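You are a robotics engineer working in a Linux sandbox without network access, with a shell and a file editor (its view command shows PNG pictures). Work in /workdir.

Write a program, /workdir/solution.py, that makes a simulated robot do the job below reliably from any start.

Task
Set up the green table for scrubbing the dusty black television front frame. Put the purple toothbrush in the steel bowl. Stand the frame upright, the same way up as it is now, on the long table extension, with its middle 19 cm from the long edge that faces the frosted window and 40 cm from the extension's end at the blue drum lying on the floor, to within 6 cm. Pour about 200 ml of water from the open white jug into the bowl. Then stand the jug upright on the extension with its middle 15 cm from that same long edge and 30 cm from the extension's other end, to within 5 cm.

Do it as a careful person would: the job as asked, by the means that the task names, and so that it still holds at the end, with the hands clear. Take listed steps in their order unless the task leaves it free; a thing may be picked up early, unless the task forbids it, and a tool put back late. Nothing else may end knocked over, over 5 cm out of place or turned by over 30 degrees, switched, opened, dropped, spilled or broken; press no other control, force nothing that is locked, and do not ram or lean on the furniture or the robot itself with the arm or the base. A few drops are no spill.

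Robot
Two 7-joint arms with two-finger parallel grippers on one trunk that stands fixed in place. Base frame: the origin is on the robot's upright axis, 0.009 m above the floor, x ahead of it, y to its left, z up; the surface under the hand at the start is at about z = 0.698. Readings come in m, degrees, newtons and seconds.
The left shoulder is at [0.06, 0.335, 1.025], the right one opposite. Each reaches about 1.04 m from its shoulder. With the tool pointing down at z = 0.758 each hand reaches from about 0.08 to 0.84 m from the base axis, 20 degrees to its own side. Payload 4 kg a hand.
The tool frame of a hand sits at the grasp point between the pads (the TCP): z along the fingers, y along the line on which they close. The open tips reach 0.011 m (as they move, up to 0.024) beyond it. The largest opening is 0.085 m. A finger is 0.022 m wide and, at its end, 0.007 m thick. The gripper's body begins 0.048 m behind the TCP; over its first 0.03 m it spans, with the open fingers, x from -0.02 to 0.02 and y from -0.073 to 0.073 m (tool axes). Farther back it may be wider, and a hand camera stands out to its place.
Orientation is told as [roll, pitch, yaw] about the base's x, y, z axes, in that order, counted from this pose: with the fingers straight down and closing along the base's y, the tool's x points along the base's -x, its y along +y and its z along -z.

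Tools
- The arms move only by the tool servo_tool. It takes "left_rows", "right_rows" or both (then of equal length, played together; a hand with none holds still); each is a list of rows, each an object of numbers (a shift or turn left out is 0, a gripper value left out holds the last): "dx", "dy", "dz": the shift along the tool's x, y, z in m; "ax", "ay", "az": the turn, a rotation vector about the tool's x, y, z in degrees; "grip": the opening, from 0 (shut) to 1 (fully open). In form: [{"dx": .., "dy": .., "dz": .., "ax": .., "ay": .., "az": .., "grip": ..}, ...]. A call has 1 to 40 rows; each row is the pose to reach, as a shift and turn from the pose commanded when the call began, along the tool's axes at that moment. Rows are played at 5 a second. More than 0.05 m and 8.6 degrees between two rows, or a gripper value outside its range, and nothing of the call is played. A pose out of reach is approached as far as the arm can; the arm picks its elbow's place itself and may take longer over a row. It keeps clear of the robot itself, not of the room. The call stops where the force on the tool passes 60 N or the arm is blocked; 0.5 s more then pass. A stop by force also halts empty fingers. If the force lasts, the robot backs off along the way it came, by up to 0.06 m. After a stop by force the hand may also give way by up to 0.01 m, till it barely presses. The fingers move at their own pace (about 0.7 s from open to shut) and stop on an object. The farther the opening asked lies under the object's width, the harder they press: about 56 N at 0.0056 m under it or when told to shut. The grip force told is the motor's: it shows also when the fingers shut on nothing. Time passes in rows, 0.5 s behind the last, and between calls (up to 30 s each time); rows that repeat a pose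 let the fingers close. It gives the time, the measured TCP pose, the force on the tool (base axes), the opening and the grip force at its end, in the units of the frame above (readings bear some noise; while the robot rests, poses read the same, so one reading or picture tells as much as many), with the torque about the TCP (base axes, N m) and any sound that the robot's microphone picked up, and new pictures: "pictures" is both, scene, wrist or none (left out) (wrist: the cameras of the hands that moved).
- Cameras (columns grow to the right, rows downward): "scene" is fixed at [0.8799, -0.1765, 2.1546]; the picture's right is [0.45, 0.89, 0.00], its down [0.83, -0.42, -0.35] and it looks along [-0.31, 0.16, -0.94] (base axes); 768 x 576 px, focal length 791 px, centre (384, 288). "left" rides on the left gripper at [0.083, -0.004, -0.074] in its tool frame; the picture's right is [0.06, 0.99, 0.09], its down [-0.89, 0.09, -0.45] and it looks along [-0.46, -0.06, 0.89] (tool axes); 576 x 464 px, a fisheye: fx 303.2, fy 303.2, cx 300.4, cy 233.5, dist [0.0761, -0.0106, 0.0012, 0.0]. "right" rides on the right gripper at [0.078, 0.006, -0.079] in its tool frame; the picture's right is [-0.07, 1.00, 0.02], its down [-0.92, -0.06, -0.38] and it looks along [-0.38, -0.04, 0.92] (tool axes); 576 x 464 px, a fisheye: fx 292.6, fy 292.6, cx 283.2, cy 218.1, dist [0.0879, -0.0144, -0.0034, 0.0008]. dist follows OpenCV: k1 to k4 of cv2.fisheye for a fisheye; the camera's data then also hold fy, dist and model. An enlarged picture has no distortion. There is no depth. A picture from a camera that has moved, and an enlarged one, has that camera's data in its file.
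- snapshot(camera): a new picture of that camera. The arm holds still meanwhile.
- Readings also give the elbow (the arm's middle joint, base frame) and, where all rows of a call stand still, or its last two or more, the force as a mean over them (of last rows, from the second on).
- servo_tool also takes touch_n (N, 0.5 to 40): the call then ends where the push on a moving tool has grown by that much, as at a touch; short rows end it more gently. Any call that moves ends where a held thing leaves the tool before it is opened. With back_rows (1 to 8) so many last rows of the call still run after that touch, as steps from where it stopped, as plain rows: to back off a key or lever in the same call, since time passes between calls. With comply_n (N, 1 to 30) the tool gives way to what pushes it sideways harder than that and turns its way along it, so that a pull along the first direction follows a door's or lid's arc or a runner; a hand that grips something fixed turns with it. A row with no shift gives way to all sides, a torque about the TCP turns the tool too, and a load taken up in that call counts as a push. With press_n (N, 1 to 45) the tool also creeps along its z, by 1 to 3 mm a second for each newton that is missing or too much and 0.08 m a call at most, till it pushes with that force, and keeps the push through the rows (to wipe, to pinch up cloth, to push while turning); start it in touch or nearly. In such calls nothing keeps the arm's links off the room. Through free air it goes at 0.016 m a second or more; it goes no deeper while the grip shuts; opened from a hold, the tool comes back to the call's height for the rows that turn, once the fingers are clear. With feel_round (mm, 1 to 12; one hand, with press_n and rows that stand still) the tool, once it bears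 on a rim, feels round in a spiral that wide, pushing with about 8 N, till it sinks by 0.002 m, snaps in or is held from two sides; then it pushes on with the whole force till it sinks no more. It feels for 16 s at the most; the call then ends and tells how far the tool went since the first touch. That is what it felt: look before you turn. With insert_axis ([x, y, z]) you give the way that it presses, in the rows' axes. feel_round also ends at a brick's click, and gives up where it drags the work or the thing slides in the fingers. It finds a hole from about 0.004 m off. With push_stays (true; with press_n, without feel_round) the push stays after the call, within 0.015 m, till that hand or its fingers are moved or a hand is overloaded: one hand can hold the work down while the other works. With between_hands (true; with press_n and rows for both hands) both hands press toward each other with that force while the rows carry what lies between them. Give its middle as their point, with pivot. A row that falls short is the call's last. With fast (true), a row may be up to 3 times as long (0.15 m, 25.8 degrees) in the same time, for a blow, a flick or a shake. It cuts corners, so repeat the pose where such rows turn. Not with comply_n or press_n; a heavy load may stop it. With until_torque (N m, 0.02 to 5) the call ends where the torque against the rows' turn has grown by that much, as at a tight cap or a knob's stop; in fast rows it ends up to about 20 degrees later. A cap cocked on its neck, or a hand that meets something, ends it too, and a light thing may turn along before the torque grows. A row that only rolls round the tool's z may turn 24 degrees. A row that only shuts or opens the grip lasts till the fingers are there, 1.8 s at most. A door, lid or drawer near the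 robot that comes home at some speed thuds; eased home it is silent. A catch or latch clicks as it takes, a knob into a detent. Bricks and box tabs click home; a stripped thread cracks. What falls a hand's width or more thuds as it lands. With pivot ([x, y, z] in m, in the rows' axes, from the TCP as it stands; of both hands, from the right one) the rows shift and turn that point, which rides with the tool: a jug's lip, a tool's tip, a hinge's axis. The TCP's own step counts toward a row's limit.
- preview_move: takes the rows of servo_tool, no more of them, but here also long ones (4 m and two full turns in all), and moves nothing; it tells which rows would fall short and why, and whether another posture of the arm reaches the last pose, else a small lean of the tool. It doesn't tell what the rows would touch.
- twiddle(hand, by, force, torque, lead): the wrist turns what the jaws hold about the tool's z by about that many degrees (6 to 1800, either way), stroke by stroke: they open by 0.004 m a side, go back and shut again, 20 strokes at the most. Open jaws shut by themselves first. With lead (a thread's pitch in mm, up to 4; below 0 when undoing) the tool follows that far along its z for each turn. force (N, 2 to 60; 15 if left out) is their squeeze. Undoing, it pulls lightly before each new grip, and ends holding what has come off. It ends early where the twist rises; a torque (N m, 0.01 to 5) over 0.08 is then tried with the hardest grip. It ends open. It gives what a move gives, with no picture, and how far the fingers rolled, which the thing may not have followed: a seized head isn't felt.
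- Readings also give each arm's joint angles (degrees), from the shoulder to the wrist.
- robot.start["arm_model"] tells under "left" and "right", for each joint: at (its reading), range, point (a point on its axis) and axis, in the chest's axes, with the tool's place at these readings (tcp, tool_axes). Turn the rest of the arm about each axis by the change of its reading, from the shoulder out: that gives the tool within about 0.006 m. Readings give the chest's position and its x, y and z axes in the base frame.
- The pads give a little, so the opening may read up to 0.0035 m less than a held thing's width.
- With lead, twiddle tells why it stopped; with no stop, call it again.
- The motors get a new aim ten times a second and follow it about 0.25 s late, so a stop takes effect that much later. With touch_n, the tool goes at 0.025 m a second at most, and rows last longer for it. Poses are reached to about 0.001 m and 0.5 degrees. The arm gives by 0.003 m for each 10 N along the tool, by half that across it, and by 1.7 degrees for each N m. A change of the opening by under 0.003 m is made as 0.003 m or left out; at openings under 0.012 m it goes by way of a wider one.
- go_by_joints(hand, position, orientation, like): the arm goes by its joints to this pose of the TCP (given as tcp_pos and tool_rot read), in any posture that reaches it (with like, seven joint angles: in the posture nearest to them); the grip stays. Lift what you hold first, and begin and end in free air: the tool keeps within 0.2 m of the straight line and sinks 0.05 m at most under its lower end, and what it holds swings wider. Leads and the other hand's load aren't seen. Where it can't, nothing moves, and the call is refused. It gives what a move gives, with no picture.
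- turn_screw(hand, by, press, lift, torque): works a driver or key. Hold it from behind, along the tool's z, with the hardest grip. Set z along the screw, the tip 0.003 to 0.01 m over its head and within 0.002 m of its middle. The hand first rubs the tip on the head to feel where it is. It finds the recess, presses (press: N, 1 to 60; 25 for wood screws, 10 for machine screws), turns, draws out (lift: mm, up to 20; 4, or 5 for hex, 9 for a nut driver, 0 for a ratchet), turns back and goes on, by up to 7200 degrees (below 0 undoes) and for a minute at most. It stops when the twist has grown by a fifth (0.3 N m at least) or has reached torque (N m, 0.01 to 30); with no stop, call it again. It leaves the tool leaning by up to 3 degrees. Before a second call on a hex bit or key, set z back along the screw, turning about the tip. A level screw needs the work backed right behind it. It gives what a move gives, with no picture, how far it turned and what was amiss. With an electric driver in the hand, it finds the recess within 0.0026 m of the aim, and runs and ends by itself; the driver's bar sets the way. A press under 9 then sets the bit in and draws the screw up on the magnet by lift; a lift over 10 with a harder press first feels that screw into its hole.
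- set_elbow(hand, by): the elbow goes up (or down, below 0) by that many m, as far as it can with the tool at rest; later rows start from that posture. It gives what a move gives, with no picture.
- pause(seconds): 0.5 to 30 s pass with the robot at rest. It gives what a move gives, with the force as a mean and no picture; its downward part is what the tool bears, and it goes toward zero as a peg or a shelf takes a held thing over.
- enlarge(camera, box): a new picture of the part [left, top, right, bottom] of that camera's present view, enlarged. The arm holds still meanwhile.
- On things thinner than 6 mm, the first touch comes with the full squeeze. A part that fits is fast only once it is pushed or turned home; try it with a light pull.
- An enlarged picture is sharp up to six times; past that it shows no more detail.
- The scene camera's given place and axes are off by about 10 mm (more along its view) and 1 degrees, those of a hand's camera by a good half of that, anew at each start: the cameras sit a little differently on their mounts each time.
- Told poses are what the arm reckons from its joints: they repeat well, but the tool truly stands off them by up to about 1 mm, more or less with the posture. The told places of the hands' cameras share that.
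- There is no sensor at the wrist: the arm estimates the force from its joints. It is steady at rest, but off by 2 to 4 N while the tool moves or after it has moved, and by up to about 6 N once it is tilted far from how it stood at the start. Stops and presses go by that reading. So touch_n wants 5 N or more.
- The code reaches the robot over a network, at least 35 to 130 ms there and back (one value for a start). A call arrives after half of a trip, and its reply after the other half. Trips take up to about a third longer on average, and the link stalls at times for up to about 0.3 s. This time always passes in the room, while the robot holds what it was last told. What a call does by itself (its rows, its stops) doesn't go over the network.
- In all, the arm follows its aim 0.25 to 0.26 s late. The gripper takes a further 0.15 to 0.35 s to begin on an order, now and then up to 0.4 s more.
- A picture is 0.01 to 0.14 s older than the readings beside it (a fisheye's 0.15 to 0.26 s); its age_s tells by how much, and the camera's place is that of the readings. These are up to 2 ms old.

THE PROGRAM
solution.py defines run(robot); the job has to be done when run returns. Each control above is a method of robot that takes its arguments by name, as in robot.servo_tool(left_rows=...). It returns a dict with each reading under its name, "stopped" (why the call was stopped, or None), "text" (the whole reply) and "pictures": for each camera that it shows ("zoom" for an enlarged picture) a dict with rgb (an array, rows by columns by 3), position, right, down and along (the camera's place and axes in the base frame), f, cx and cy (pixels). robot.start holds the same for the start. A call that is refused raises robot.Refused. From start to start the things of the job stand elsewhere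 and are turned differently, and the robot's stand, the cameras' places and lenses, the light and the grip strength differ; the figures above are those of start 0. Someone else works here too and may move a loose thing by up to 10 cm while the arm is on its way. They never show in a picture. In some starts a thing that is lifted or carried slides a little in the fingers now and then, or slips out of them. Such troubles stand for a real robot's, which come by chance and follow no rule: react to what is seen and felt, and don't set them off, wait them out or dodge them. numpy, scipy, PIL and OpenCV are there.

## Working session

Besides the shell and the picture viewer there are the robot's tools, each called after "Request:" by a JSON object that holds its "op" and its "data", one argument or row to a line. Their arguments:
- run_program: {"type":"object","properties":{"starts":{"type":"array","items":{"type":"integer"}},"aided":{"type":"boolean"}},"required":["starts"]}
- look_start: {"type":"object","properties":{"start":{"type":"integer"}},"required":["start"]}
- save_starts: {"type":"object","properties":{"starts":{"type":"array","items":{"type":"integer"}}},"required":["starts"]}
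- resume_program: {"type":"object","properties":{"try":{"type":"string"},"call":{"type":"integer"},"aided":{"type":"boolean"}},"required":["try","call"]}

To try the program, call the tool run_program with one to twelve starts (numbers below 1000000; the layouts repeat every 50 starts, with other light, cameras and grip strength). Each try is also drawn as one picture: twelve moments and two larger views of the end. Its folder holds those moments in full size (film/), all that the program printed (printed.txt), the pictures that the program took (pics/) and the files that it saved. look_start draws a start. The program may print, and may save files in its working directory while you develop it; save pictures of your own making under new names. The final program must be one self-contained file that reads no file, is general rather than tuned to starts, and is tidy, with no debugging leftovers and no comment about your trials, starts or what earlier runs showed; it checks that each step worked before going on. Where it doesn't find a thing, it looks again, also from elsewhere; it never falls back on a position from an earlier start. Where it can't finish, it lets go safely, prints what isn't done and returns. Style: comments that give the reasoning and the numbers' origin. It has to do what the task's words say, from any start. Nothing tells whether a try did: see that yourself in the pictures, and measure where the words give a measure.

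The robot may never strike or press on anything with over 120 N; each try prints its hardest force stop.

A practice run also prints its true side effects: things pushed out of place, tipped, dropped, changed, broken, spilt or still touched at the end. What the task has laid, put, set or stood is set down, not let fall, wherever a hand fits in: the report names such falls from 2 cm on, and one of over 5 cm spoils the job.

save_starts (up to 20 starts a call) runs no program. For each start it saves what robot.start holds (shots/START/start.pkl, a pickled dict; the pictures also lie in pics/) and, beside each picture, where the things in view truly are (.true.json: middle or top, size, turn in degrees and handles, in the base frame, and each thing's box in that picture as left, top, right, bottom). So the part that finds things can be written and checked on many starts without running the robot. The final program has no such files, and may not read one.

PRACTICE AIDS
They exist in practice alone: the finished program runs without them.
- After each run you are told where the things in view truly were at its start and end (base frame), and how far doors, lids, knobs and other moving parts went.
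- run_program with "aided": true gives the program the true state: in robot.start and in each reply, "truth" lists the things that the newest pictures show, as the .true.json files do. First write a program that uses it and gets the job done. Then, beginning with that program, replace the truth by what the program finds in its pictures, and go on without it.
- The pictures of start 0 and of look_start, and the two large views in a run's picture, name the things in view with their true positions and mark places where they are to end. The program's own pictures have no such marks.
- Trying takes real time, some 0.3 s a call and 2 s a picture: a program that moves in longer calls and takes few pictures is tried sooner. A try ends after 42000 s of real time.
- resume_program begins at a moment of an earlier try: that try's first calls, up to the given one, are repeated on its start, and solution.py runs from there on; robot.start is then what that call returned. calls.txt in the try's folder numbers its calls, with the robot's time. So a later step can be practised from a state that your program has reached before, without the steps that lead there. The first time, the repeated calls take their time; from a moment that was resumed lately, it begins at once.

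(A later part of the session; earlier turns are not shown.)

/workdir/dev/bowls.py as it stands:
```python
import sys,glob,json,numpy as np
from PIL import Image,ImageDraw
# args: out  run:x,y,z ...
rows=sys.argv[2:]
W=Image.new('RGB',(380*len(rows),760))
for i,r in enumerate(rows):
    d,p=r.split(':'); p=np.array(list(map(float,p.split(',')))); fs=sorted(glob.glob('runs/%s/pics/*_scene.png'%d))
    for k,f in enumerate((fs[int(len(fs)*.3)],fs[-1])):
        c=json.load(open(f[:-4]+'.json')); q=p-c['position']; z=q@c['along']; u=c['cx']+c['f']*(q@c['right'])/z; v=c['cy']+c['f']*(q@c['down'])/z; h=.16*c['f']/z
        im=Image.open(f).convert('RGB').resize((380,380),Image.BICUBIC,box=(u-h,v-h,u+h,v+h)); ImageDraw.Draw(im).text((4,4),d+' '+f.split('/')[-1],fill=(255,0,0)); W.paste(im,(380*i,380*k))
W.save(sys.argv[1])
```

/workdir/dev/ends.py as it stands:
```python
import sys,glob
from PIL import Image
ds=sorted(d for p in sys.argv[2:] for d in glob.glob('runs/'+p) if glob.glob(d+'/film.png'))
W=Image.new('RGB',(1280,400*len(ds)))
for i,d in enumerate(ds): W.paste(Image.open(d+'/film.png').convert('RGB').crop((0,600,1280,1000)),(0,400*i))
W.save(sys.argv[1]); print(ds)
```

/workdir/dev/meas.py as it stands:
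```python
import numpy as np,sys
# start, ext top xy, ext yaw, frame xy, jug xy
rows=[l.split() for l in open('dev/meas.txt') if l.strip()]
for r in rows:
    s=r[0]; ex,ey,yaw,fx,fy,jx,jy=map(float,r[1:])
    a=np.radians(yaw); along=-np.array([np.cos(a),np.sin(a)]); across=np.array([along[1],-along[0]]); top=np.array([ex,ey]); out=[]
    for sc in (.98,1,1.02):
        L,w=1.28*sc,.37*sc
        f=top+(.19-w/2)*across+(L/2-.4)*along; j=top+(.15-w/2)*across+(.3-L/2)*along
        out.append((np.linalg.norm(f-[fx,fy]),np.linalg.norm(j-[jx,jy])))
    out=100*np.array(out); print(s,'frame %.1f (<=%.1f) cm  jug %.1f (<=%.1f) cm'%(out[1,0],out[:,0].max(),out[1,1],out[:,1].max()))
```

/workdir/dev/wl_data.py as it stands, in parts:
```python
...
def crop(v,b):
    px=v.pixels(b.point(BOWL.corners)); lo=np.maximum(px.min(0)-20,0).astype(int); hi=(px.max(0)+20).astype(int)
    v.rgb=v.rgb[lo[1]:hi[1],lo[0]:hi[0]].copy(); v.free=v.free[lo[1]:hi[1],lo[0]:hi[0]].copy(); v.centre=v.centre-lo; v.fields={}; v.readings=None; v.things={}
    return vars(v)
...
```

Request:
{"op": "run_program", "data": {
  "starts": [32,35,44,45,46,47,48,49]
}}

```text
start 32: the program ran to its end; ended at 366 s after 215 calls; force stops 0; side effects: none; picture: runs/031_start32/film.png
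truly, at the start (base frame, m): purple toothbrush middle [0.763, 0.004, 0.733], turned 24.0 degrees; wash bowl middle [0.579, -0.208, 0.77], turned 86.0 degrees; television front frame middle [0.755, 0.228, 0.889], turned -72.0 degrees; table extension top [0.445, -0.069, 0.725], turned -90.0 degrees; water jug middle [0.359, -0.168, 0.859], turned 92.0 degrees
truly, at the end (base frame, m): purple toothbrush middle [0.555, -0.217, 0.785], turned 23.0 degrees; wash bowl middle [0.585, -0.204, 0.77], turned 86.0 degrees; television front frame middle [0.449, 0.171, 0.889], turned -75.0 degrees; table extension top [0.445, -0.069, 0.725], turned -90.0 degrees; water jug middle [0.412, -0.414, 0.859], turned -165.0 degrees
truly, parts that move: pliers handle turns from 0 (shut) to 32 (open) degrees: 0.1 at the start, 0.1 to 0.1 on the way, 0.1 at the end; television channel up key slides from 0 (shut) to 2 (open) mm: -0 at the start, -0 to -0 on the way, -0 at the end; television channel down key slides from 0 (shut) to 2 (open) mm: -0 at the start, -0 to -0 on the way, -0 at the end; television volume up key slides from 0 (shut) to 2 (open) mm: -0 at the start, -0 to -0 on the way, -0 at the end; television volume down key slides from 0 (shut) to 2 (open) mm: -0 at the start, -0 to -0 on the way, -0 at the end; television menu key slides from 0 (shut) to 2 (open) mm: -0 at the start, -0 to -0 on the way, -0 at the end; television power key slides from 0 (shut) to 2 (open) mm: -0 at the start, -0 to -0 on the way, -0 at the end
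All is done; about 203 ml are in the bowl.

start 35: the program ran to its end; ended at 358 s after 199 calls; force stops 0; side effects: none; picture: runs/031_start35/film.png
truly, at the start (base frame, m): purple toothbrush middle [0.807, 0.051, 0.737], turned 28.0 degrees; wash bowl middle [0.698, -0.167, 0.774], turned 76.0 degrees; television front frame middle [0.782, 0.274, 0.893], turned -67.0 degrees; table extension top [0.496, -0.046, 0.729], turned -86.0 degrees; water jug middle [0.466, -0.163, 0.863], turned -1.0 degrees
truly, at the end (base frame, m): purple toothbrush middle [0.669, -0.178, 0.789], turned 26.0 degrees; wash bowl middle [0.699, -0.166, 0.774], turned 76.0 degrees; television front frame middle [0.479, 0.185, 0.893], turned -71.0 degrees; table extension top [0.496, -0.046, 0.729], turned -86.0 degrees; water jug middle [0.481, -0.39, 0.863], turned -157.0 degrees
truly, parts that move: pliers handle turns from 0 (shut) to 32 (open) degrees: 0.1 at the start, 0.1 to 0.1 on the way, 0.1 at the end; television channel up key slides from 0 (shut) to 2 (open) mm: -0 at the start, -0 to -0 on the way, -0 at the end; television channel down key slides from 0 (shut) to 2 (open) mm: -0 at the start, -0 to -0 on the way, -0 at the end; television volume up key slides from 0 (shut) to 2 (open) mm: -0 at the start, -0 to -0 on the way, -0 at the end; television volume down key slides from 0 (shut) to 2 (open) mm: -0 at the start, -0 to -0 on the way, -0 at the end; television menu key slides from 0 (shut) to 2 (open) mm: -0 at the start, -0 to -0 on the way, -0 at the end; television power key slides from 0 (shut) to 2 (open) mm: -0 at the start, -0 to -0 on the way, -0 at the end
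All is done; about 199 ml are in the bowl.

start 44: the program ran to its end; ended at 354 s after 205 calls; force stops 0; side effects: none; picture: runs/031_start44/film.png
truly, at the start (base frame, m): purple toothbrush middle [0.775, -0.008, 0.725], turned 22.0 degrees; wash bowl middle [0.622, -0.218, 0.763], turned -92.0 degrees; television front frame middle [0.772, 0.217, 0.882], turned -73.0 degrees; table extension top [0.456, -0.073, 0.718], turned -92.0 degrees; water jug middle [0.319, -0.161, 0.852], turned 94.0 degrees
truly, at the end (base frame, m): purple toothbrush middle [0.577, -0.152, 0.778], turned 21.0 degrees; wash bowl middle [0.608, -0.142, 0.763], turned -89.0 degrees; television front frame middle [0.463, 0.169, 0.882], turned -47.0 degrees; table extension top [0.456, -0.073, 0.718], turned -92.0 degrees; water jug middle [0.407, -0.421, 0.852], turned -169.0 degrees
truly, parts that move: pliers handle turns from 0 (shut) to 32 (open) degrees: 0.1 at the start, 0.1 to 0.1 on the way, 0.1 at the end; television channel up key slides from 0 (shut) to 2 (open) mm: -0 at the start, -0 to -0 on the way, -0 at the end; television channel down key slides from 0 (shut) to 2 (open) mm: -0 at the start, -0 to -0 on the way, -0 at the end; television volume up key slides from 0 (shut) to 2 (open) mm: -0 at the start, -0 to -0 on the way, -0 at the end; television volume down key slides from 0 (shut) to 2 (open) mm: -0 at the start, -0 to -0 on the way, -0 at the end; television menu key slides from 0 (shut) to 2 (open) mm: -0 at the start, -0 to -0 on the way, -0 at the end; television power key slides from 0 (shut) to 2 (open) mm: -0 at the start, -0 to -0 on the way, -0 at the end
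All is done; about 200 ml are in the bowl.

start 45: the program ran to its end; ended at 412 s after 253 calls; force stops 0; side effects: none; picture: runs/031_start45/film.png
truly, at the start (base frame, m): purple toothbrush middle [0.73, -0.014, 0.723], turned 24.0 degrees; wash bowl middle [0.579, -0.213, 0.76], turned 172.0 degrees; television front frame middle [0.72, 0.211, 0.88], turned -71.0 degrees; table extension top [0.413, -0.088, 0.715], turned -90.0 degrees; water jug middle [0.316, -0.287, 0.849], turned 109.0 degrees
truly, at the end (base frame, m): purple toothbrush middle [0.546, -0.229, 0.773], turned 31.0 degrees; wash bowl middle [0.579, -0.213, 0.76], turned 172.0 degrees; television front frame middle [0.413, 0.16, 0.88], turned -60.0 degrees; table extension top [0.413, -0.088, 0.715], turned -90.0 degrees; water jug middle [0.376, -0.437, 0.849], turned -169.0 degrees
truly, parts that move: pliers handle turns from 0 (shut) to 32 (open) degrees: 0.1 at the start, 0.1 to 0.1 on the way, 0.1 at the end; television channel up key slides from 0 (shut) to 2 (open) mm: -0 at the start, -0 to -0 on the way, -0 at the end; television channel down key slides from 0 (shut) to 2 (open) mm: -0 at the start, -0 to -0 on the way, -0 at the end; television volume up key slides from 0 (shut) to 2 (open) mm: -0 at the start, -0 to -0 on the way, -0 at the end; television volume down key slides from 0 (shut) to 2 (open) mm: -0 at the start, -0 to -0 on the way, -0 at the end; television menu key slides from 0 (shut) to 2 (open) mm: -0 at the start, -0 to -0 on the way, -0 at the end; television power key slides from 0 (shut) to 2 (open) mm: -0 at the start, -0 to -0 on the way, -0 at the end
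While trying to put the toothbrush in the bowl: the right arm stopped: stopped in row 5 (right hand): the held thing left the tool; the commanded pose is now the measured one.
All is done; about 200 ml are in the bowl.

start 46: the program ran to its end; ended at 351 s after 216 calls; force stops 0; side effects: none; picture: runs/031_start46/film.png
truly, at the start (base frame, m): purple toothbrush middle [0.823, 0.026, 0.737], turned 23.0 degrees; wash bowl middle [0.693, -0.181, 0.774], turned 107.0 degrees; television front frame middle [0.819, 0.25, 0.894], turned -73.0 degrees; table extension top [0.505, -0.041, 0.729], turned -91.0 degrees; water jug middle [0.399, -0.162, 0.863], turned -91.0 degrees
truly, at the end (base frame, m): purple toothbrush middle [0.666, -0.193, 0.79], turned 23.0 degrees; wash bowl middle [0.696, -0.18, 0.774], turned 106.0 degrees; television front frame middle [0.514, 0.202, 0.894], turned -76.0 degrees; table extension top [0.505, -0.041, 0.729], turned -91.0 degrees; water jug middle [0.459, -0.382, 0.863], turned -171.0 degrees
truly, parts that move: pliers handle turns from 0 (shut) to 32 (open) degrees: 0.1 at the start, 0.1 to 0.1 on the way, 0.1 at the end; television channel up key slides from 0 (shut) to 2 (open) mm: -0 at the start, -0 to -0 on the way, -0 at the end; television channel down key slides from 0 (shut) to 2 (open) mm: -0 at the start, -0 to -0 on the way, -0 at the end; television volume up key slides from 0 (shut) to 2 (open) mm: -0 at the start, -0 to -0 on the way, -0 at the end; television volume down key slides from 0 (shut) to 2 (open) mm: -0 at the start, -0 to -0 on the way, -0 at the end; television menu key slides from 0 (shut) to 2 (open) mm: -0 at the start, -0 to -0 on the way, -0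 at the end; television power key slides from 0 (shut) to 2 (open) mm: -0 at the start, -0 to -0 on the way, -0 at the end
All is done; about 190 ml are in the bowl.

start 47: the program ran to its end; ended at 360 s after 193 calls; force stops 0; side effects: none; picture: runs/031_start47/film.png
truly, at the start (base frame, m): purple toothbrush middle [0.737, -0.075, 0.73], turned 19.0 degrees; wash bowl middle [0.591, -0.254, 0.767], turned -101.0 degrees; television front frame middle [0.748, 0.149, 0.887], turned -76.0 degrees; table extension top [0.414, -0.121, 0.722], turned -95.0 degrees; water jug middle [0.31, -0.236, 0.856], turned -82.0 degrees
truly, at the end (base frame, m): purple toothbrush middle [0.563, -0.263, 0.783], turned 19.0 degrees; wash bowl middle [0.593, -0.252, 0.767], turned -101.0 degrees; television front frame middle [0.437, 0.123, 0.887], turned -65.0 degrees; table extension top [0.414, -0.121, 0.722], turned -95.0 degrees; water jug middle [0.344, -0.461, 0.856], turned -171.0 degrees
truly, parts that move: pliers handle turns from 0 (shut) to 32 (open) degrees: 0.1 at the start, 0.1 to 0.1 on the way, 0.1 at the end; television channel up key slides from 0 (shut) to 2 (open) mm: -0 at the start, -0 to -0 on the way, -0 at the end; television channel down key slides from 0 (shut) to 2 (open) mm: -0 at the start, -0 to -0 on the way, -0 at the end; television volume up key slides from 0 (shut) to 2 (open) mm: -0 at the start, -0 to -0 on the way, -0 at the end; television volume down key slides from 0 (shut) to 2 (open) mm: -0 at the start, -0 to -0 on the way, -0 at the end; television menu key slides from 0 (shut) to 2 (open) mm: -0 at the start, -0 to -0 on the way, -0 at the end; television power key slides from 0 (shut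) to 2 (open) mm: -0 at the start, -0 to -0 on the way, -0 at the end
All is done; about 201 ml are in the bowl.

start 48: the program ran to its end; ended at 340 s after 193 calls; force stops 0; side effects: none; picture: runs/031_start48/film.png
truly, at the start (base frame, m): purple toothbrush middle [0.736, 0.039, 0.722], turned 26.0 degrees; wash bowl middle [0.617, -0.161, 0.759], turned -9.0 degrees; television front frame middle [0.719, 0.259, 0.876], turned -69.0 degrees; table extension top [0.428, -0.045, 0.715], turned -88.0 degrees; water jug middle [0.381, -0.224, 0.846], turned 162.0 degrees
truly, at the end (base frame, m): purple toothbrush middle [0.592, -0.175, 0.774], turned 28.0 degrees; wash bowl middle [0.62, -0.16, 0.759], turned -9.0 degrees; television front frame middle [0.422, 0.188, 0.876], turned -58.0 degrees; table extension top [0.428, -0.045, 0.715], turned -88.0 degrees; water jug middle [0.407, -0.384, 0.846], turned -179.0 degrees
truly, parts that move: pliers handle turns from 0 (shut) to 32 (open) degrees: 0.1 at the start, 0.1 to 0.1 on the way, 0.1 at the end; television channel up key slides from 0 (shut) to 1 (open) mm: -0 at the start, -0 to -0 on the way, -0 at the end; television channel down key slides from 0 (shut) to 1 (open) mm: -0 at the start, -0 to -0 on the way, -0 at the end; television volume up key slides from 0 (shut) to 1 (open) mm: -0 at the start, -0 to -0 on the way, -0 at the end; television volume down key slides from 0 (shut) to 1 (open) mm: -0 at the start, -0 to -0 on the way, -0 at the end; television menu key slides from 0 (shut) to 1 (open) mm: -0 at the start, -0 to -0 on the way, -0 at the end; television power key slides from 0 (shut) to 1 (open) mm: -0 at the start, -0 to -0 on the way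, -0 at the end
All is done; about 201 ml are in the bowl.

start 49: the program ran to its end; ended at 342 s after 192 calls; force stops 0; side effects: none; picture: runs/031_start49/film.png
truly, at the start (base frame, m): purple toothbrush middle [0.785, 0.031, 0.737], turned 25.0 degrees; wash bowl middle [0.643, -0.187, 0.774], turned -89.0 degrees; television front frame middle [0.771, 0.255, 0.893], turned -70.0 degrees; table extension top [0.47, -0.05, 0.729], turned -89.0 degrees; water jug middle [0.405, -0.186, 0.863], turned -14.0 degrees
truly, at the end (base frame, m): purple toothbrush middle [0.624, -0.213, 0.789], turned 54.0 degrees; wash bowl middle [0.643, -0.187, 0.774], turned -89.0 degrees; television front frame middle [0.469, 0.183, 0.893], turned -74.0 degrees; table extension top [0.47, -0.05, 0.729], turned -89.0 degrees; water jug middle [0.438, -0.397, 0.863], turned -171.0 degrees
truly, parts that move: pliers handle turns from 0 (shut) to 32 (open) degrees: 0.1 at the start, 0.1 to 0.1 on the way, 0.1 at the end; television channel up key slides from 0 (shut) to 2 (open) mm: -0 at the start, -0 to -0 on the way, -0 at the end; television channel down key slides from 0 (shut) to 2 (open) mm: -0 at the start, -0 to -0 on the way, -0 at the end; television volume up key slides from 0 (shut) to 2 (open) mm: -0 at the start, -0 to -0 on the way, -0 at the end; television volume down key slides from 0 (shut) to 2 (open) mm: -0 at the start, -0 to -0 on the way, -0 at the end; television menu key slides from 0 (shut) to 2 (open) mm: -0 at the start, -0 to -0 on the way, -0 at the end; television power key slides from 0 (shut) to 2 (open) mm: -0 at the start, -0 to -0 on the way, -0 at the end
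All is done; about 200 ml are in the bowl.
```

```bash
cd /workdir; md5sum solution.py; cat > dev/meas.txt <<'EOF'
32 .445 -.069 -90 .449 .171 .412 -.414
35 .496 -.046 -86 .479 .185 .481 -.39
44 .456 -.073 -92 .463 .169 .407 -.421
45 .413 -.088 -90 .413 .16 .376 -.437
46 .505 -.041 -91 .514 .202 .459 -.382
47 .414 -.121 -95 .437 .123 .344 -.461
48 .428 -.045 -88 .422 .188 .407 -.384
49 .47 -.05 -89 .469 .183 .438 -.397
EOF
python dev/meas.py; python dev/ends.py /tmp/a.png '031_start*'
python dev/bowls.py /tmp/c1.png 031_start32:.585,-.204,.77 031_start35:.699,-.166,.774 031_start44:.608,-.142,.763 031_start45:.579,-.213,.76
python dev/bowls.py /tmp/c2.png 031_start46:.696,-.18,.774 031_start47:.593,-.252,.767 031_start48:.62,-.16,.759 031_start49:.643,-.187,.774
python -c "
from PIL import Image,ImageDraw
import glob
A=Image.open('/tmp/a.png'); W=Image.new('RGB',(1600,1200))
for i,d in enumerate(sorted(glob.glob('runs/031_*'))):
    x,y=i%4*400,i//4*600
    W.paste(A.crop((53,400*i,586,400*i+400)).resize((400,300),Image.LANCZOS),(x,y))
    z=Image.open(sorted(glob.glob(d+'/pics/*zoom.png'))[-1]).convert('RGB').resize((400,300),Image.LANCZOS); ImageDraw.Draw(z).text((4,4),d[9:],fill=(255,0,0)); W.paste(z,(x,y+300))
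W.save('/tmp/c.png')"
for s in 32 35 44 45 46 47 48 49; do echo -n "$s: "; awk '{printf "%s", ($4=="snapshot")?"o":($4=="pause")?".":($4=="servo_tool")?"S":($4=="enlarge")?"Z":"j"}' runs/031_start$s/calls.txt | sed 's/^[^.]*//'; echo; done
```

```text
3a0fbcadcdb716f03c0b42765c30ead0  solution.py
32 frame 0.1 (<=1.4) cm  jug 0.5 (<=1.8) cm
35 frame 1.0 (<=2.1) cm  jug 0.4 (<=1.7) cm
44 frame 0.7 (<=1.8) cm  jug 1.0 (<=2.3) cm
45 frame 0.9 (<=2.3) cm  jug 0.9 (<=2.3) cm
46 frame 0.3 (<=1.6) cm  jug 0.5 (<=1.7) cm
47 frame 0.6 (<=1.9) cm  jug 0.7 (<=2.0) cm
48 frame 0.8 (<=2.0) cm  jug 0.3 (<=1.6) cm
49 frame 0.7 (<=2.0) cm  jug 0.7 (<=2.0) cm
['runs/031_start32', 'runs/031_start35', 'runs/031_start44', 'runs/031_start45', 'runs/031_start46', 'runs/031_start47', 'runs/031_start48', 'runs/031_start49']
32: .oooS...oooS........oooS...oooS...oooS....oooS...oooS......oooS......S........SSoooSSSSjjjjoooZ
35: .oooS...oooS....oooS...oooS....oooS.......oooS......S.....SSoooSSSSjjjjoooZ
44: .oooS....oooS........oooS....oooS...oooS......S.............SSoooSSSSjjjjoooZ
45: .oooS....oooS......oooS......oooS....oooS...oooS...oooS......oooS......S......S......SSoooSSSSjjjjoooZ
46: .oooS.......oooS.......oooS....oooS....oooS.......oooS......S..............SSoooSSSSjjjjoooZ
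47: .oooS...oooS....oooS...oooS......S........S........SSoooSSSSjjjjoooZ
48: .oooS......oooS...oooS......oooS....oooS......S......S....SSoooSSSSjjjjoooZ
49: .oooS...oooS....oooS...oooS...oooS......S......S......SSoooSSSSjjjjoooZ
```

View /tmp/c.png

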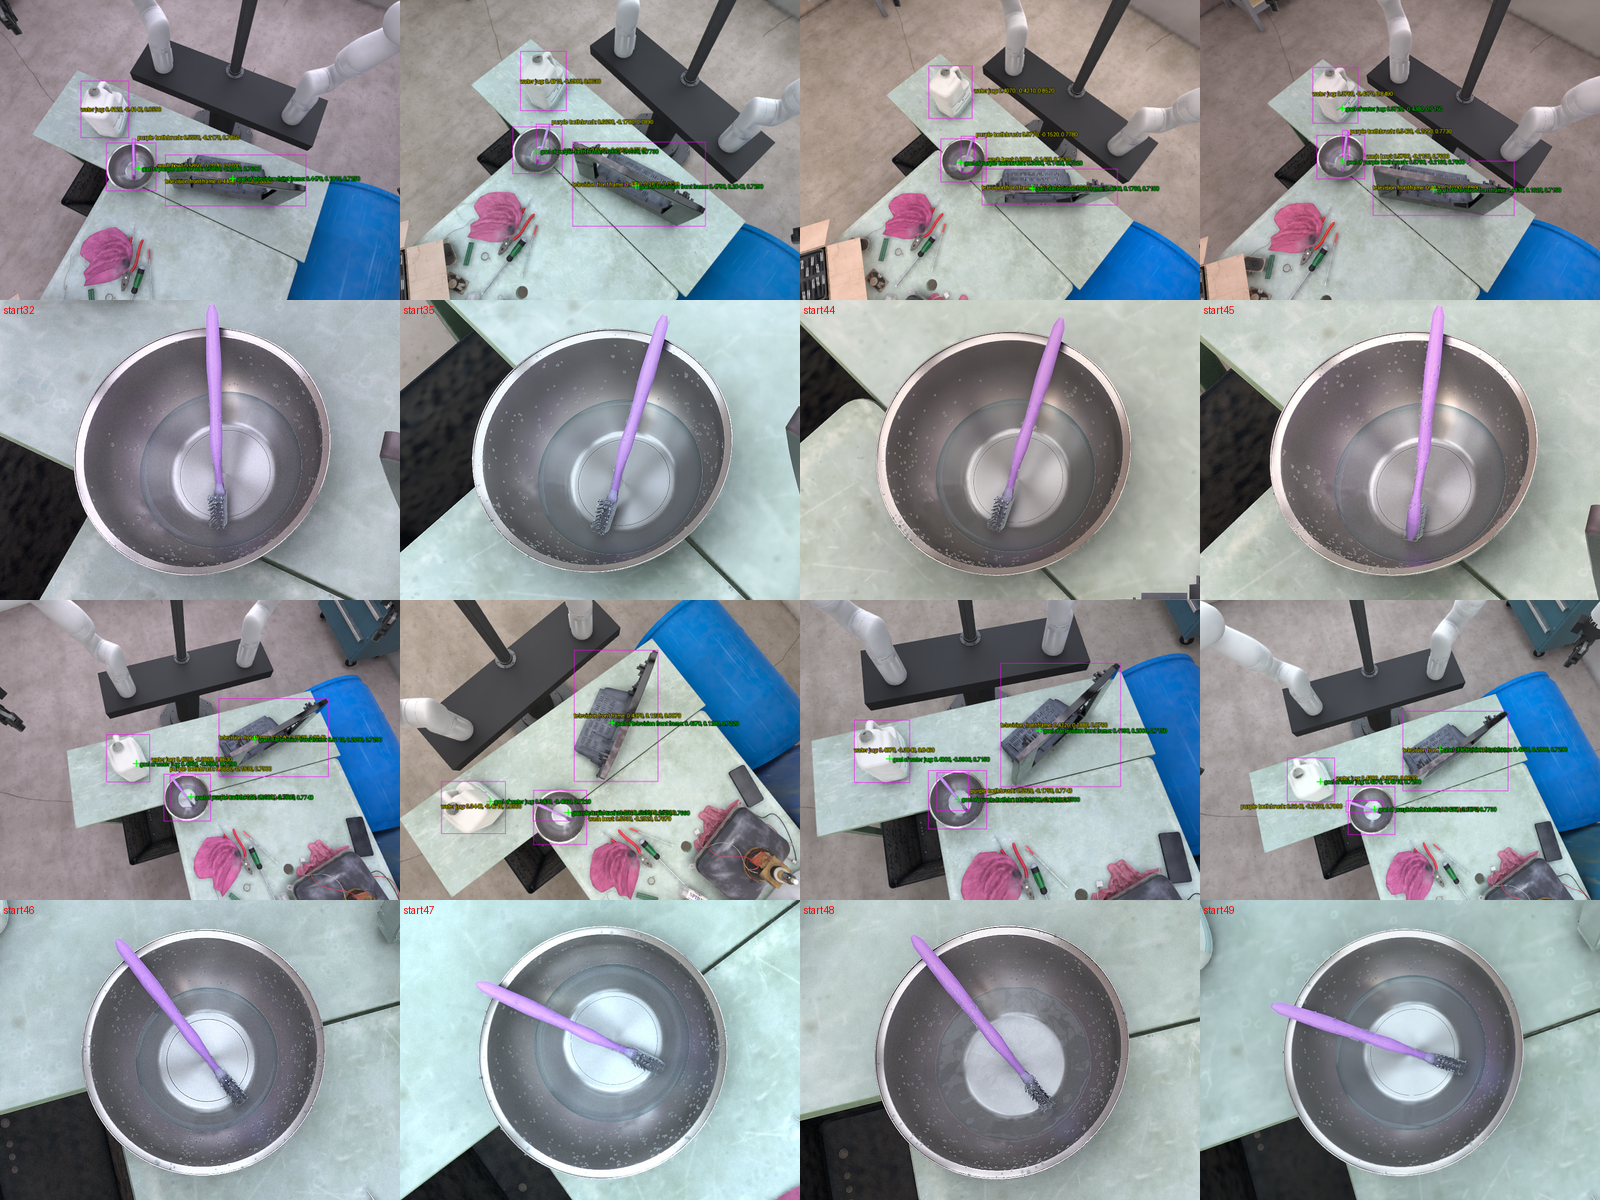

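```bash
cd /workdir && md5sum solution.py dev/final_v2.py && wc -l solution.py && cat dev/meas.py && tail -12 dev/meas.txt && cat dev/ends.py
```

```text
3a0fbcadcdb716f03c0b42765c30ead0  solution.py
3a0fbcadcdb716f03c0b42765c30ead0  dev/final_v2.py
1736 solution.py
import numpy as np,sys
# start, ext top xy, ext yaw, frame xy, jug xy
rows=[l.split() for l in open('dev/meas.txt') if l.strip()]
for r in rows:
    s=r[0]; ex,ey,yaw,fx,fy,jx,jy=map(float,r[1:])
    a=np.radians(yaw); along=-np.array([np.cos(a),np.sin(a)]); across=np.array([along[1],-along[0]]); top=np.array([ex,ey]); out=[]
    for sc in (.98,1,1.02):
        L,w=1.28*sc,.37*sc
        f=top+(.19-w/2)*across+(L/2-.4)*along; j=top+(.15-w/2)*across+(.3-L/2)*along
        out.append((np.linalg.norm(f-[fx,fy]),np.linalg.norm(j-[jx,jy])))
    out=100*np.array(out); print(s,'frame %.1f (<=%.1f) cm  jug %.1f (<=%.1f) cm'%(out[1,0],out[:,0].max(),out[1,1],out[:,1].max()))
32 .445 -.069 -90 .449 .171 .412 -.414
35 .496 -.046 -86 .479 .185 .481 -.39
44 .456 -.073 -92 .463 .169 .407 -.421
45 .413 -.088 -90 .413 .16 .376 -.437
46 .505 -.041 -91 .514 .202 .459 -.382
47 .414 -.121 -95 .437 .123 .344 -.461
48 .428 -.045 -88 .422 .188 .407 -.384
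49 .47 -.05 -89 .469 .183 .438 -.397
import sys,glob
from PIL import Image
ds=sorted(d for p in sys.argv[2:] for d in glob.glob('runs/'+p) if glob.glob(d+'/film.png'))
W=Image.new('RGB',(1280,400*len(ds)))
for i,d in enumerate(ds): W.paste(Image.open(d+'/film.png').convert('RGB').crop((0,600,1280,1000)),(0,400*i))
W.save(sys.argv[1]); print(ds)
```

Request:
{"op": "run_program", "data": {
  "starts": [213,341,508,733]
}}

```text
start 213: the program ran to its end; ended at 328 s after 204 calls; force stops 0; side effects: none; picture: runs/032_start213/film.png
truly, at the start (base frame, m): purple toothbrush middle [0.776, -0.062, 0.737], turned 18.0 degrees; wash bowl middle [0.604, -0.264, 0.775], turned -96.0 degrees; television front frame middle [0.79, 0.166, 0.897], turned -77.0 degrees; table extension top [0.447, -0.104, 0.729], turned -96.0 degrees; water jug middle [0.379, -0.216, 0.866], turned -173.0 degrees
truly, at the end (base frame, m): purple toothbrush middle [0.574, -0.274, 0.791], turned 19.0 degrees; wash bowl middle [0.605, -0.264, 0.775], turned -96.0 degrees; television front frame middle [0.469, 0.15, 0.897], turned -81.0 degrees; table extension top [0.447, -0.104, 0.729], turned -96.0 degrees; water jug middle [0.368, -0.458, 0.866], turned -172.0 degrees
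truly, parts that move: pliers handle turns from 0 (shut) to 32 (open) degrees: 0.1 at the start, 0.1 to 0.1 on the way, 0.1 at the end; television channel up key slides from 0 (shut) to 2 (open) mm: -0 at the start, -0 to -0 on the way, -0 at the end; television volume down key slides from 0 (shut) to 2 (open) mm: -0 at the start, -0 to -0 on the way, -0 at the end; television channel down key slides from 0 (shut) to 2 (open) mm: -0 at the start, -0 to -0 on the way, -0 at the end; television volume up key slides from 0 (shut) to 2 (open) mm: -0 at the start, -0 to -0 on the way, -0 at the end; television menu key slides from 0 (shut) to 2 (open) mm: -0 at the start, -0 to -0 on the way, -0 at the end; television power key slides from 0 (shut) to 2 (open) mm: -0 at the start, -0 to -0 on the way, -0 at the end
All is done; about 192 ml are in the bowl.

start 341: the program ran to its end; ended at 320 s after 184 calls; force stops 0; side effects: none; picture: runs/032_start341/film.png
truly, at the start (base frame, m): purple toothbrush middle [0.738, 0.127, 0.73], turned 28.0 degrees; wash bowl middle [0.582, -0.1, 0.768], turned -176.0 degrees; television front frame middle [0.711, 0.35, 0.887], turned -67.0 degrees; table extension top [0.427, 0.029, 0.723], turned -86.0 degrees; water jug middle [0.332, -0.105, 0.857], turned -88.0 degrees
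truly, at the end (base frame, m): purple toothbrush middle [0.552, -0.11, 0.783], turned 28.0 degrees; wash bowl middle [0.583, -0.099, 0.768], turned -177.0 degrees; television front frame middle [0.409, 0.271, 0.887], turned -56.0 degrees; table extension top [0.427, 0.029, 0.723], turned -86.0 degrees; water jug middle [0.415, -0.325, 0.857], turned -157.0 degrees
truly, parts that move: pliers handle turns from 0 (shut) to 32 (open) degrees: 0.1 at the start, 0.1 to 0.1 on the way, 0.1 at the end; television channel up key slides from 0 (shut) to 2 (open) mm: -0 at the start, -0 to -0 on the way, -0 at the end; television channel down key slides from 0 (shut) to 2 (open) mm: -0 at the start, -0 to -0 on the way, -0 at the end; television volume up key slides from 0 (shut) to 2 (open) mm: -0 at the start, -0 to -0 on the way, -0 at the end; television volume down key slides from 0 (shut) to 2 (open) mm: -0 at the start, -0 to -0 on the way, -0 at the end; television menu key slides from 0 (shut) to 2 (open) mm: -0 at the start, -0 to -0 on the way, -0 at the end; television power key slides from 0 (shut) to 2 (open) mm: -0 at the start, -0 to -0 on the way, -0 at the end
All is done; about 198 ml are in the bowl.

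start 508: the program ran to its end; ended at 336 s after 199 calls; force stops 0; side effects: none; picture: runs/032_start508/film.png
truly, at the start (base frame, m): purple toothbrush middle [0.791, 0.03, 0.733], turned 28.0 degrees; wash bowl middle [0.687, -0.186, 0.771], turned 172.0 degrees; television front frame middle [0.766, 0.253, 0.89], turned -68.0 degrees; table extension top [0.479, -0.065, 0.726], turned -86.0 degrees; water jug middle [0.377, -0.224, 0.86], turned -22.0 degrees
truly, at the end (base frame, m): purple toothbrush middle [0.658, -0.2, 0.786], turned 27.0 degrees; wash bowl middle [0.687, -0.186, 0.771], turned 172.0 degrees; television front frame middle [0.461, 0.174, 0.89], turned -72.0 degrees; table extension top [0.479, -0.065, 0.726], turned -86.0 degrees; water jug middle [0.463, -0.414, 0.86], turned -170.0 degrees
truly, parts that move: pliers handle turns from 0 (shut) to 32 (open) degrees: 0.1 at the start, 0.1 to 0.1 on the way, 0.1 at the end; television channel up key slides from 0 (shut) to 2 (open) mm: -0 at the start, -0 to -0 on the way, -0 at the end; television channel down key slides from 0 (shut) to 2 (open) mm: -0 at the start, -0 to -0 on the way, -0 at the end; television volume up key slides from 0 (shut) to 2 (open) mm: -0 at the start, -0 to -0 on the way, -0 at the end; television volume down key slides from 0 (shut) to 2 (open) mm: -0 at the start, -0 to -0 on the way, -0 at the end; television menu key slides from 0 (shut) to 2 (open) mm: -0 at the start, -0 to -0 on the way, -0 at the end; television power key slides from 0 (shut) to 2 (open) mm: -0 at the start, -0 to -0 on the way, -0 at the end
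All is done; about 199 ml are in the bowl.

start 733: the program ran to its end; ended at 369 s after 207 calls; force stops 0; side effects: none; picture: runs/032_start733/film.png
truly, at the start (base frame, m): purple toothbrush middle [0.817, 0.076, 0.742], turned 24.0 degrees; wash bowl middle [0.657, -0.127, 0.78], turned 3.0 degrees; television front frame middle [0.806, 0.304, 0.901], turned -71.0 degrees; table extension top [0.495, -0.002, 0.734], turned -90.0 degrees; water jug middle [0.388, -0.159, 0.87], turned 16.0 degrees
truly, at the end (base frame, m): purple toothbrush middle [0.722, -0.129, 0.795], turned 24.0 degrees; wash bowl middle [0.752, -0.116, 0.78], turned 2.0 degrees; television front frame middle [0.487, 0.252, 0.901], turned -75.0 degrees; table extension top [0.495, -0.002, 0.734], turned -90.0 degrees; water jug middle [0.458, -0.361, 0.87], turned -164.0 degrees
truly, parts that move: pliers handle turns from 0 (shut) to 32 (open) degrees: 0.1 at the start, 0.1 to 0.1 on the way, 0.1 at the end; television channel up key slides from 0 (shut) to 2 (open) mm: -0 at the start, -0 to -0 on the way, -0 at the end; television channel down key slides from 0 (shut) to 2 (open) mm: -0 at the start, -0 to -0 on the way, -0 at the end; television volume up key slides from 0 (shut) to 2 (open) mm: -0 at the start, -0 to -0 on the way, -0 at the end; television volume down key slides from 0 (shut) to 2 (open) mm: -0 at the start, -0 to -0 on the way, -0 at the end; television menu key slides from 0 (shut) to 2 (open) mm: -0 at the start, -0 to -0 on the way, -0 at the end; television power key slides from 0 (shut) to 2 (open) mm: -0 at the start, -0 to -0 on the way, -0 at the end
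All is done; about 205 ml are in the bowl.
```

```bash
cd /workdir && cat >> dev/meas.txt <<'E'
213 .447 -.104 -96 .469 .15 .368 -.458
341 .427 .029 -86 .409 .271 .415 -.325
508 .479 -.065 -86 .461 .174 .463 -.414
733 .495 -.002 -90 .487 .252 .458 -.361
E
python dev/meas.py; for d in runs/032_start*; do echo == $d; cat $d/printed.txt; ls $d/pics/*zoom.png | tail -1; done
python dev/ends.py /tmp/a.png '032_start*'
python - <<'E'
import glob
from PIL import Image, ImageDraw
ds=sorted(glob.glob('/workdir/runs/032_start*'))
W=Image.new('RGB',(1200,1200))
for i,d in enumerate(ds):
    p=sorted(glob.glob(d+'/pics/*zoom.png'))[-1]
    im=Image.open(p).convert('RGB'); im.thumbnail((600,600)); ImageDraw.Draw(im).text((5,5),d.split('/')[-1],fill=(255,0,0))
    W.paste(im,(600*(i%2),600*(i//2)))
W.save('/tmp/b.png')
E
```

```text
32 frame 0.1 (<=1.4) cm  jug 0.5 (<=1.8) cm
35 frame 1.0 (<=2.1) cm  jug 0.4 (<=1.7) cm
44 frame 0.7 (<=1.8) cm  jug 1.0 (<=2.3) cm
45 frame 0.9 (<=2.3) cm  jug 0.9 (<=2.3) cm
46 frame 0.3 (<=1.6) cm  jug 0.5 (<=1.7) cm
47 frame 0.6 (<=1.9) cm  jug 0.7 (<=2.0) cm
48 frame 0.8 (<=2.0) cm  jug 0.3 (<=1.6) cm
49 frame 0.7 (<=2.0) cm  jug 0.7 (<=2.0) cm
213 frame 1.8 (<=3.1) cm  jug 2.1 (<=3.5) cm
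341 frame 0.7 (<=1.8) cm  jug 1.2 (<=2.6) cm
508 frame 0.6 (<=1.6) cm  jug 0.9 (<=2.2) cm
733 frame 1.9 (<=3.2) cm  jug 1.9 (<=3.2) cm
== runs/032_start213
All is done; about 192 ml are in the bowl.
runs/032_start213/pics/231_zoom.png
== runs/032_start341
All is done; about 198 ml are in the bowl.
runs/032_start341/pics/209_zoom.png
== runs/032_start508
All is done; about 199 ml are in the bowl.
runs/032_start508/pics/224_zoom.png
== runs/032_start733
All is done; about 205 ml are in the bowl.
runs/032_start733/pics/232_zoom.png
['runs/032_start213', 'runs/032_start341', 'runs/032_start508', 'runs/032_start733']
```

View /tmp/a.png

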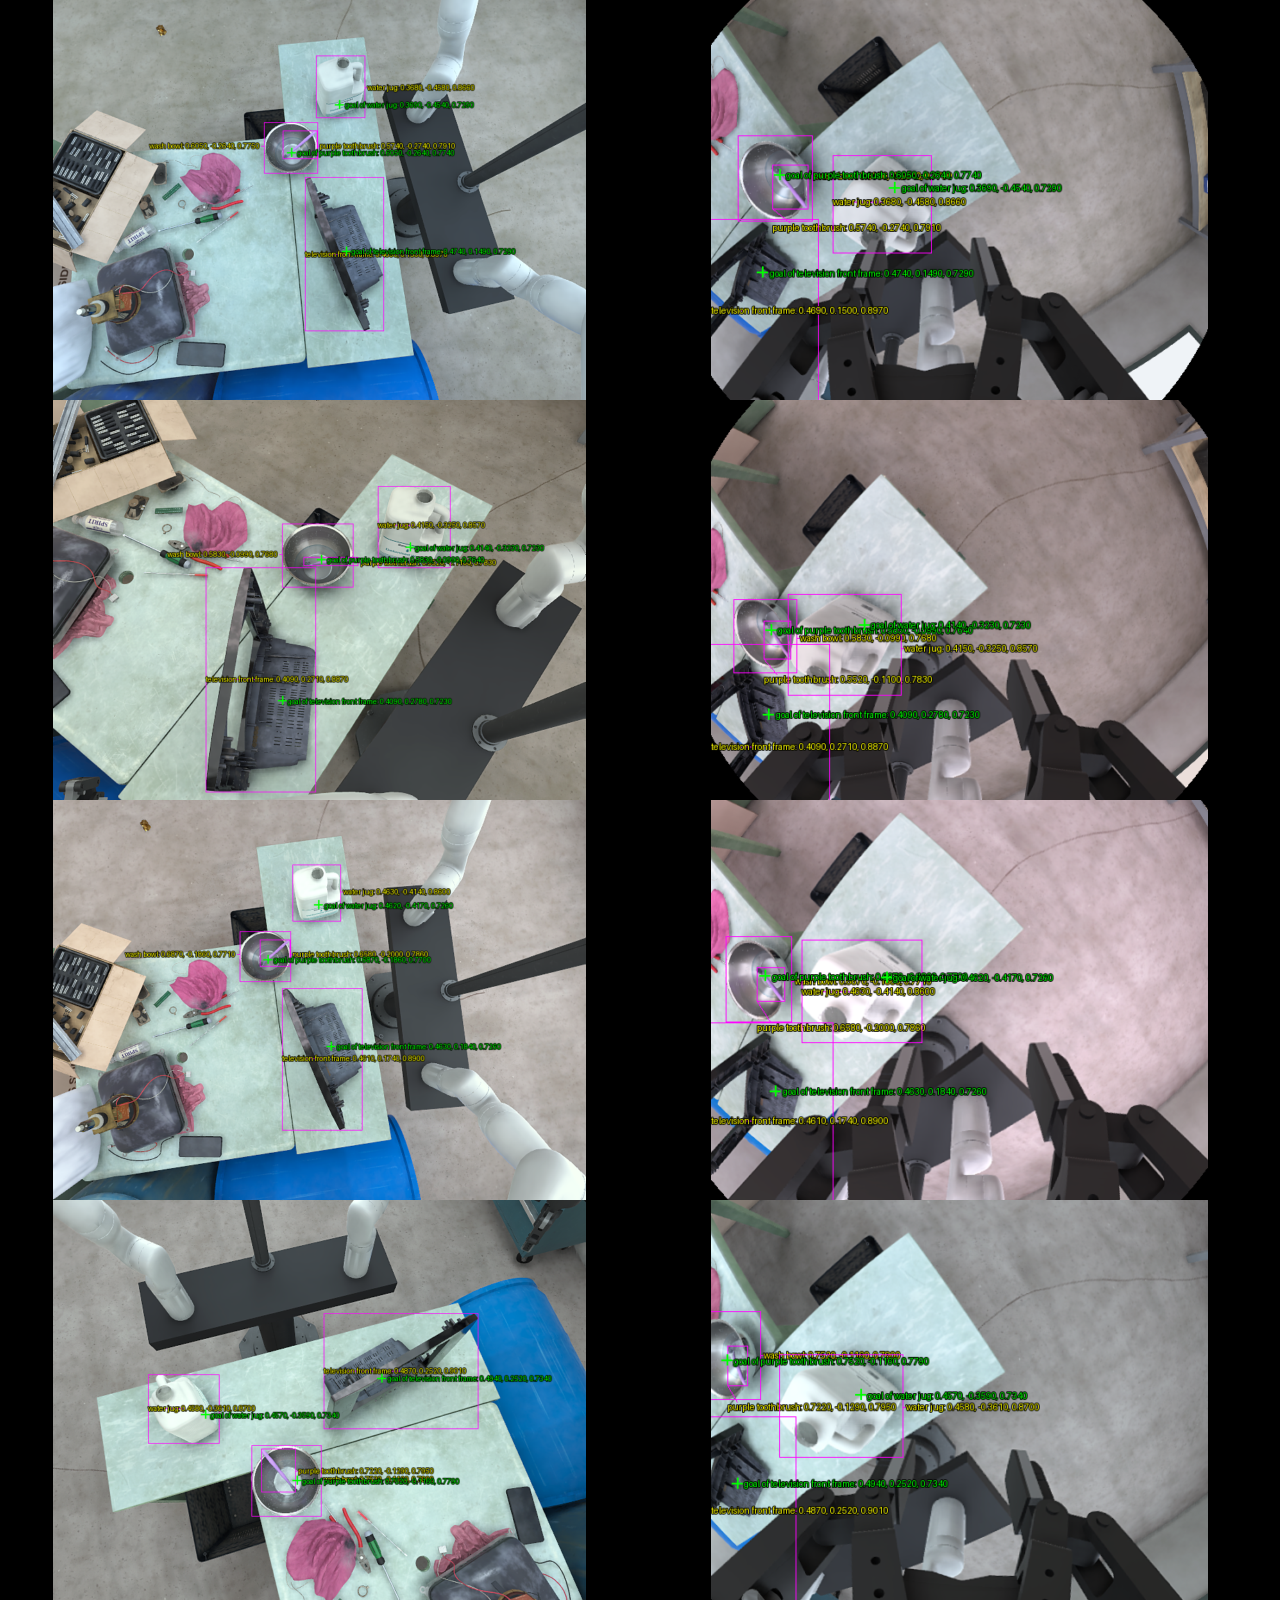

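View /tmp/b.png

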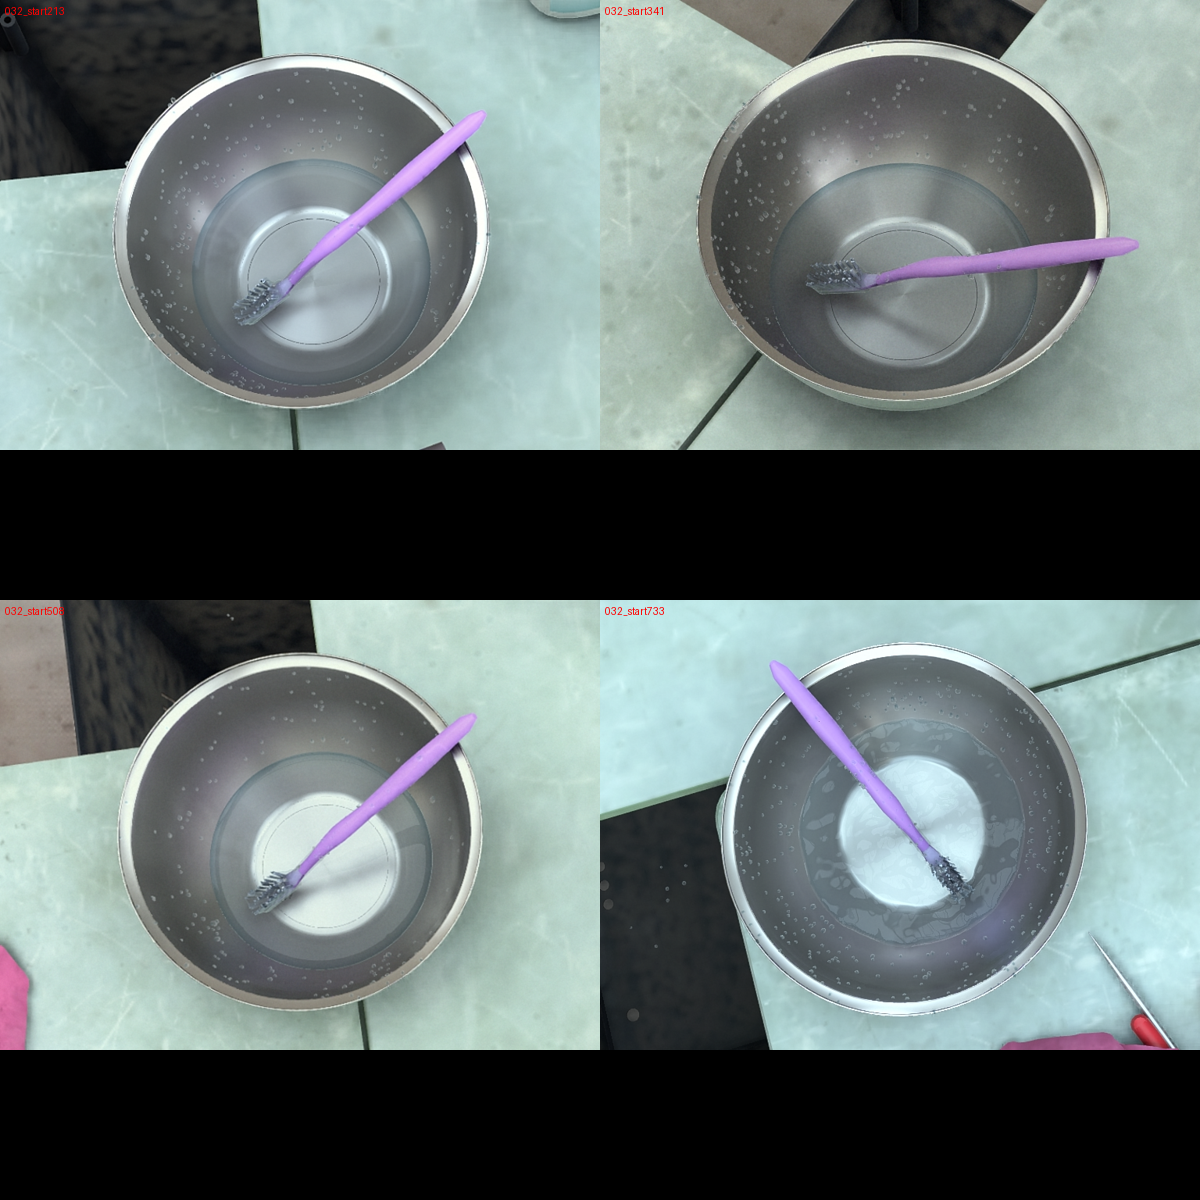

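```bash
cd /workdir && head -5 runs/032_start733/calls.txt; ls runs/032_start733; for d in runs/031_start* runs/032_start*; do echo == $d; grep -iE "left the|slip|thud|sound|blocked|refus|drop|knock" $d/calls.txt | cut -c1-220 | head -8; done; grep -nE "open\(|pickle|np\.load|imread|imwrite|truth|\.save\(" solution.py; python -m py_compile solution.py && echo compiled
```

```text
1 0.1 s snapshot
2 0.2 s snapshot
3 1.4 s servo_tool
4 2.6 s servo_tool
5 4.8 s go_by_joints
calls.txt
film
film.png
pics
printed.txt
solution.py
== runs/031_start32
== runs/031_start35
== runs/031_start44
== runs/031_start45
== runs/031_start46
== runs/031_start47
== runs/031_start48
== runs/031_start49
== runs/032_start213
== runs/032_start341
== runs/032_start508
== runs/032_start733
compiled
```

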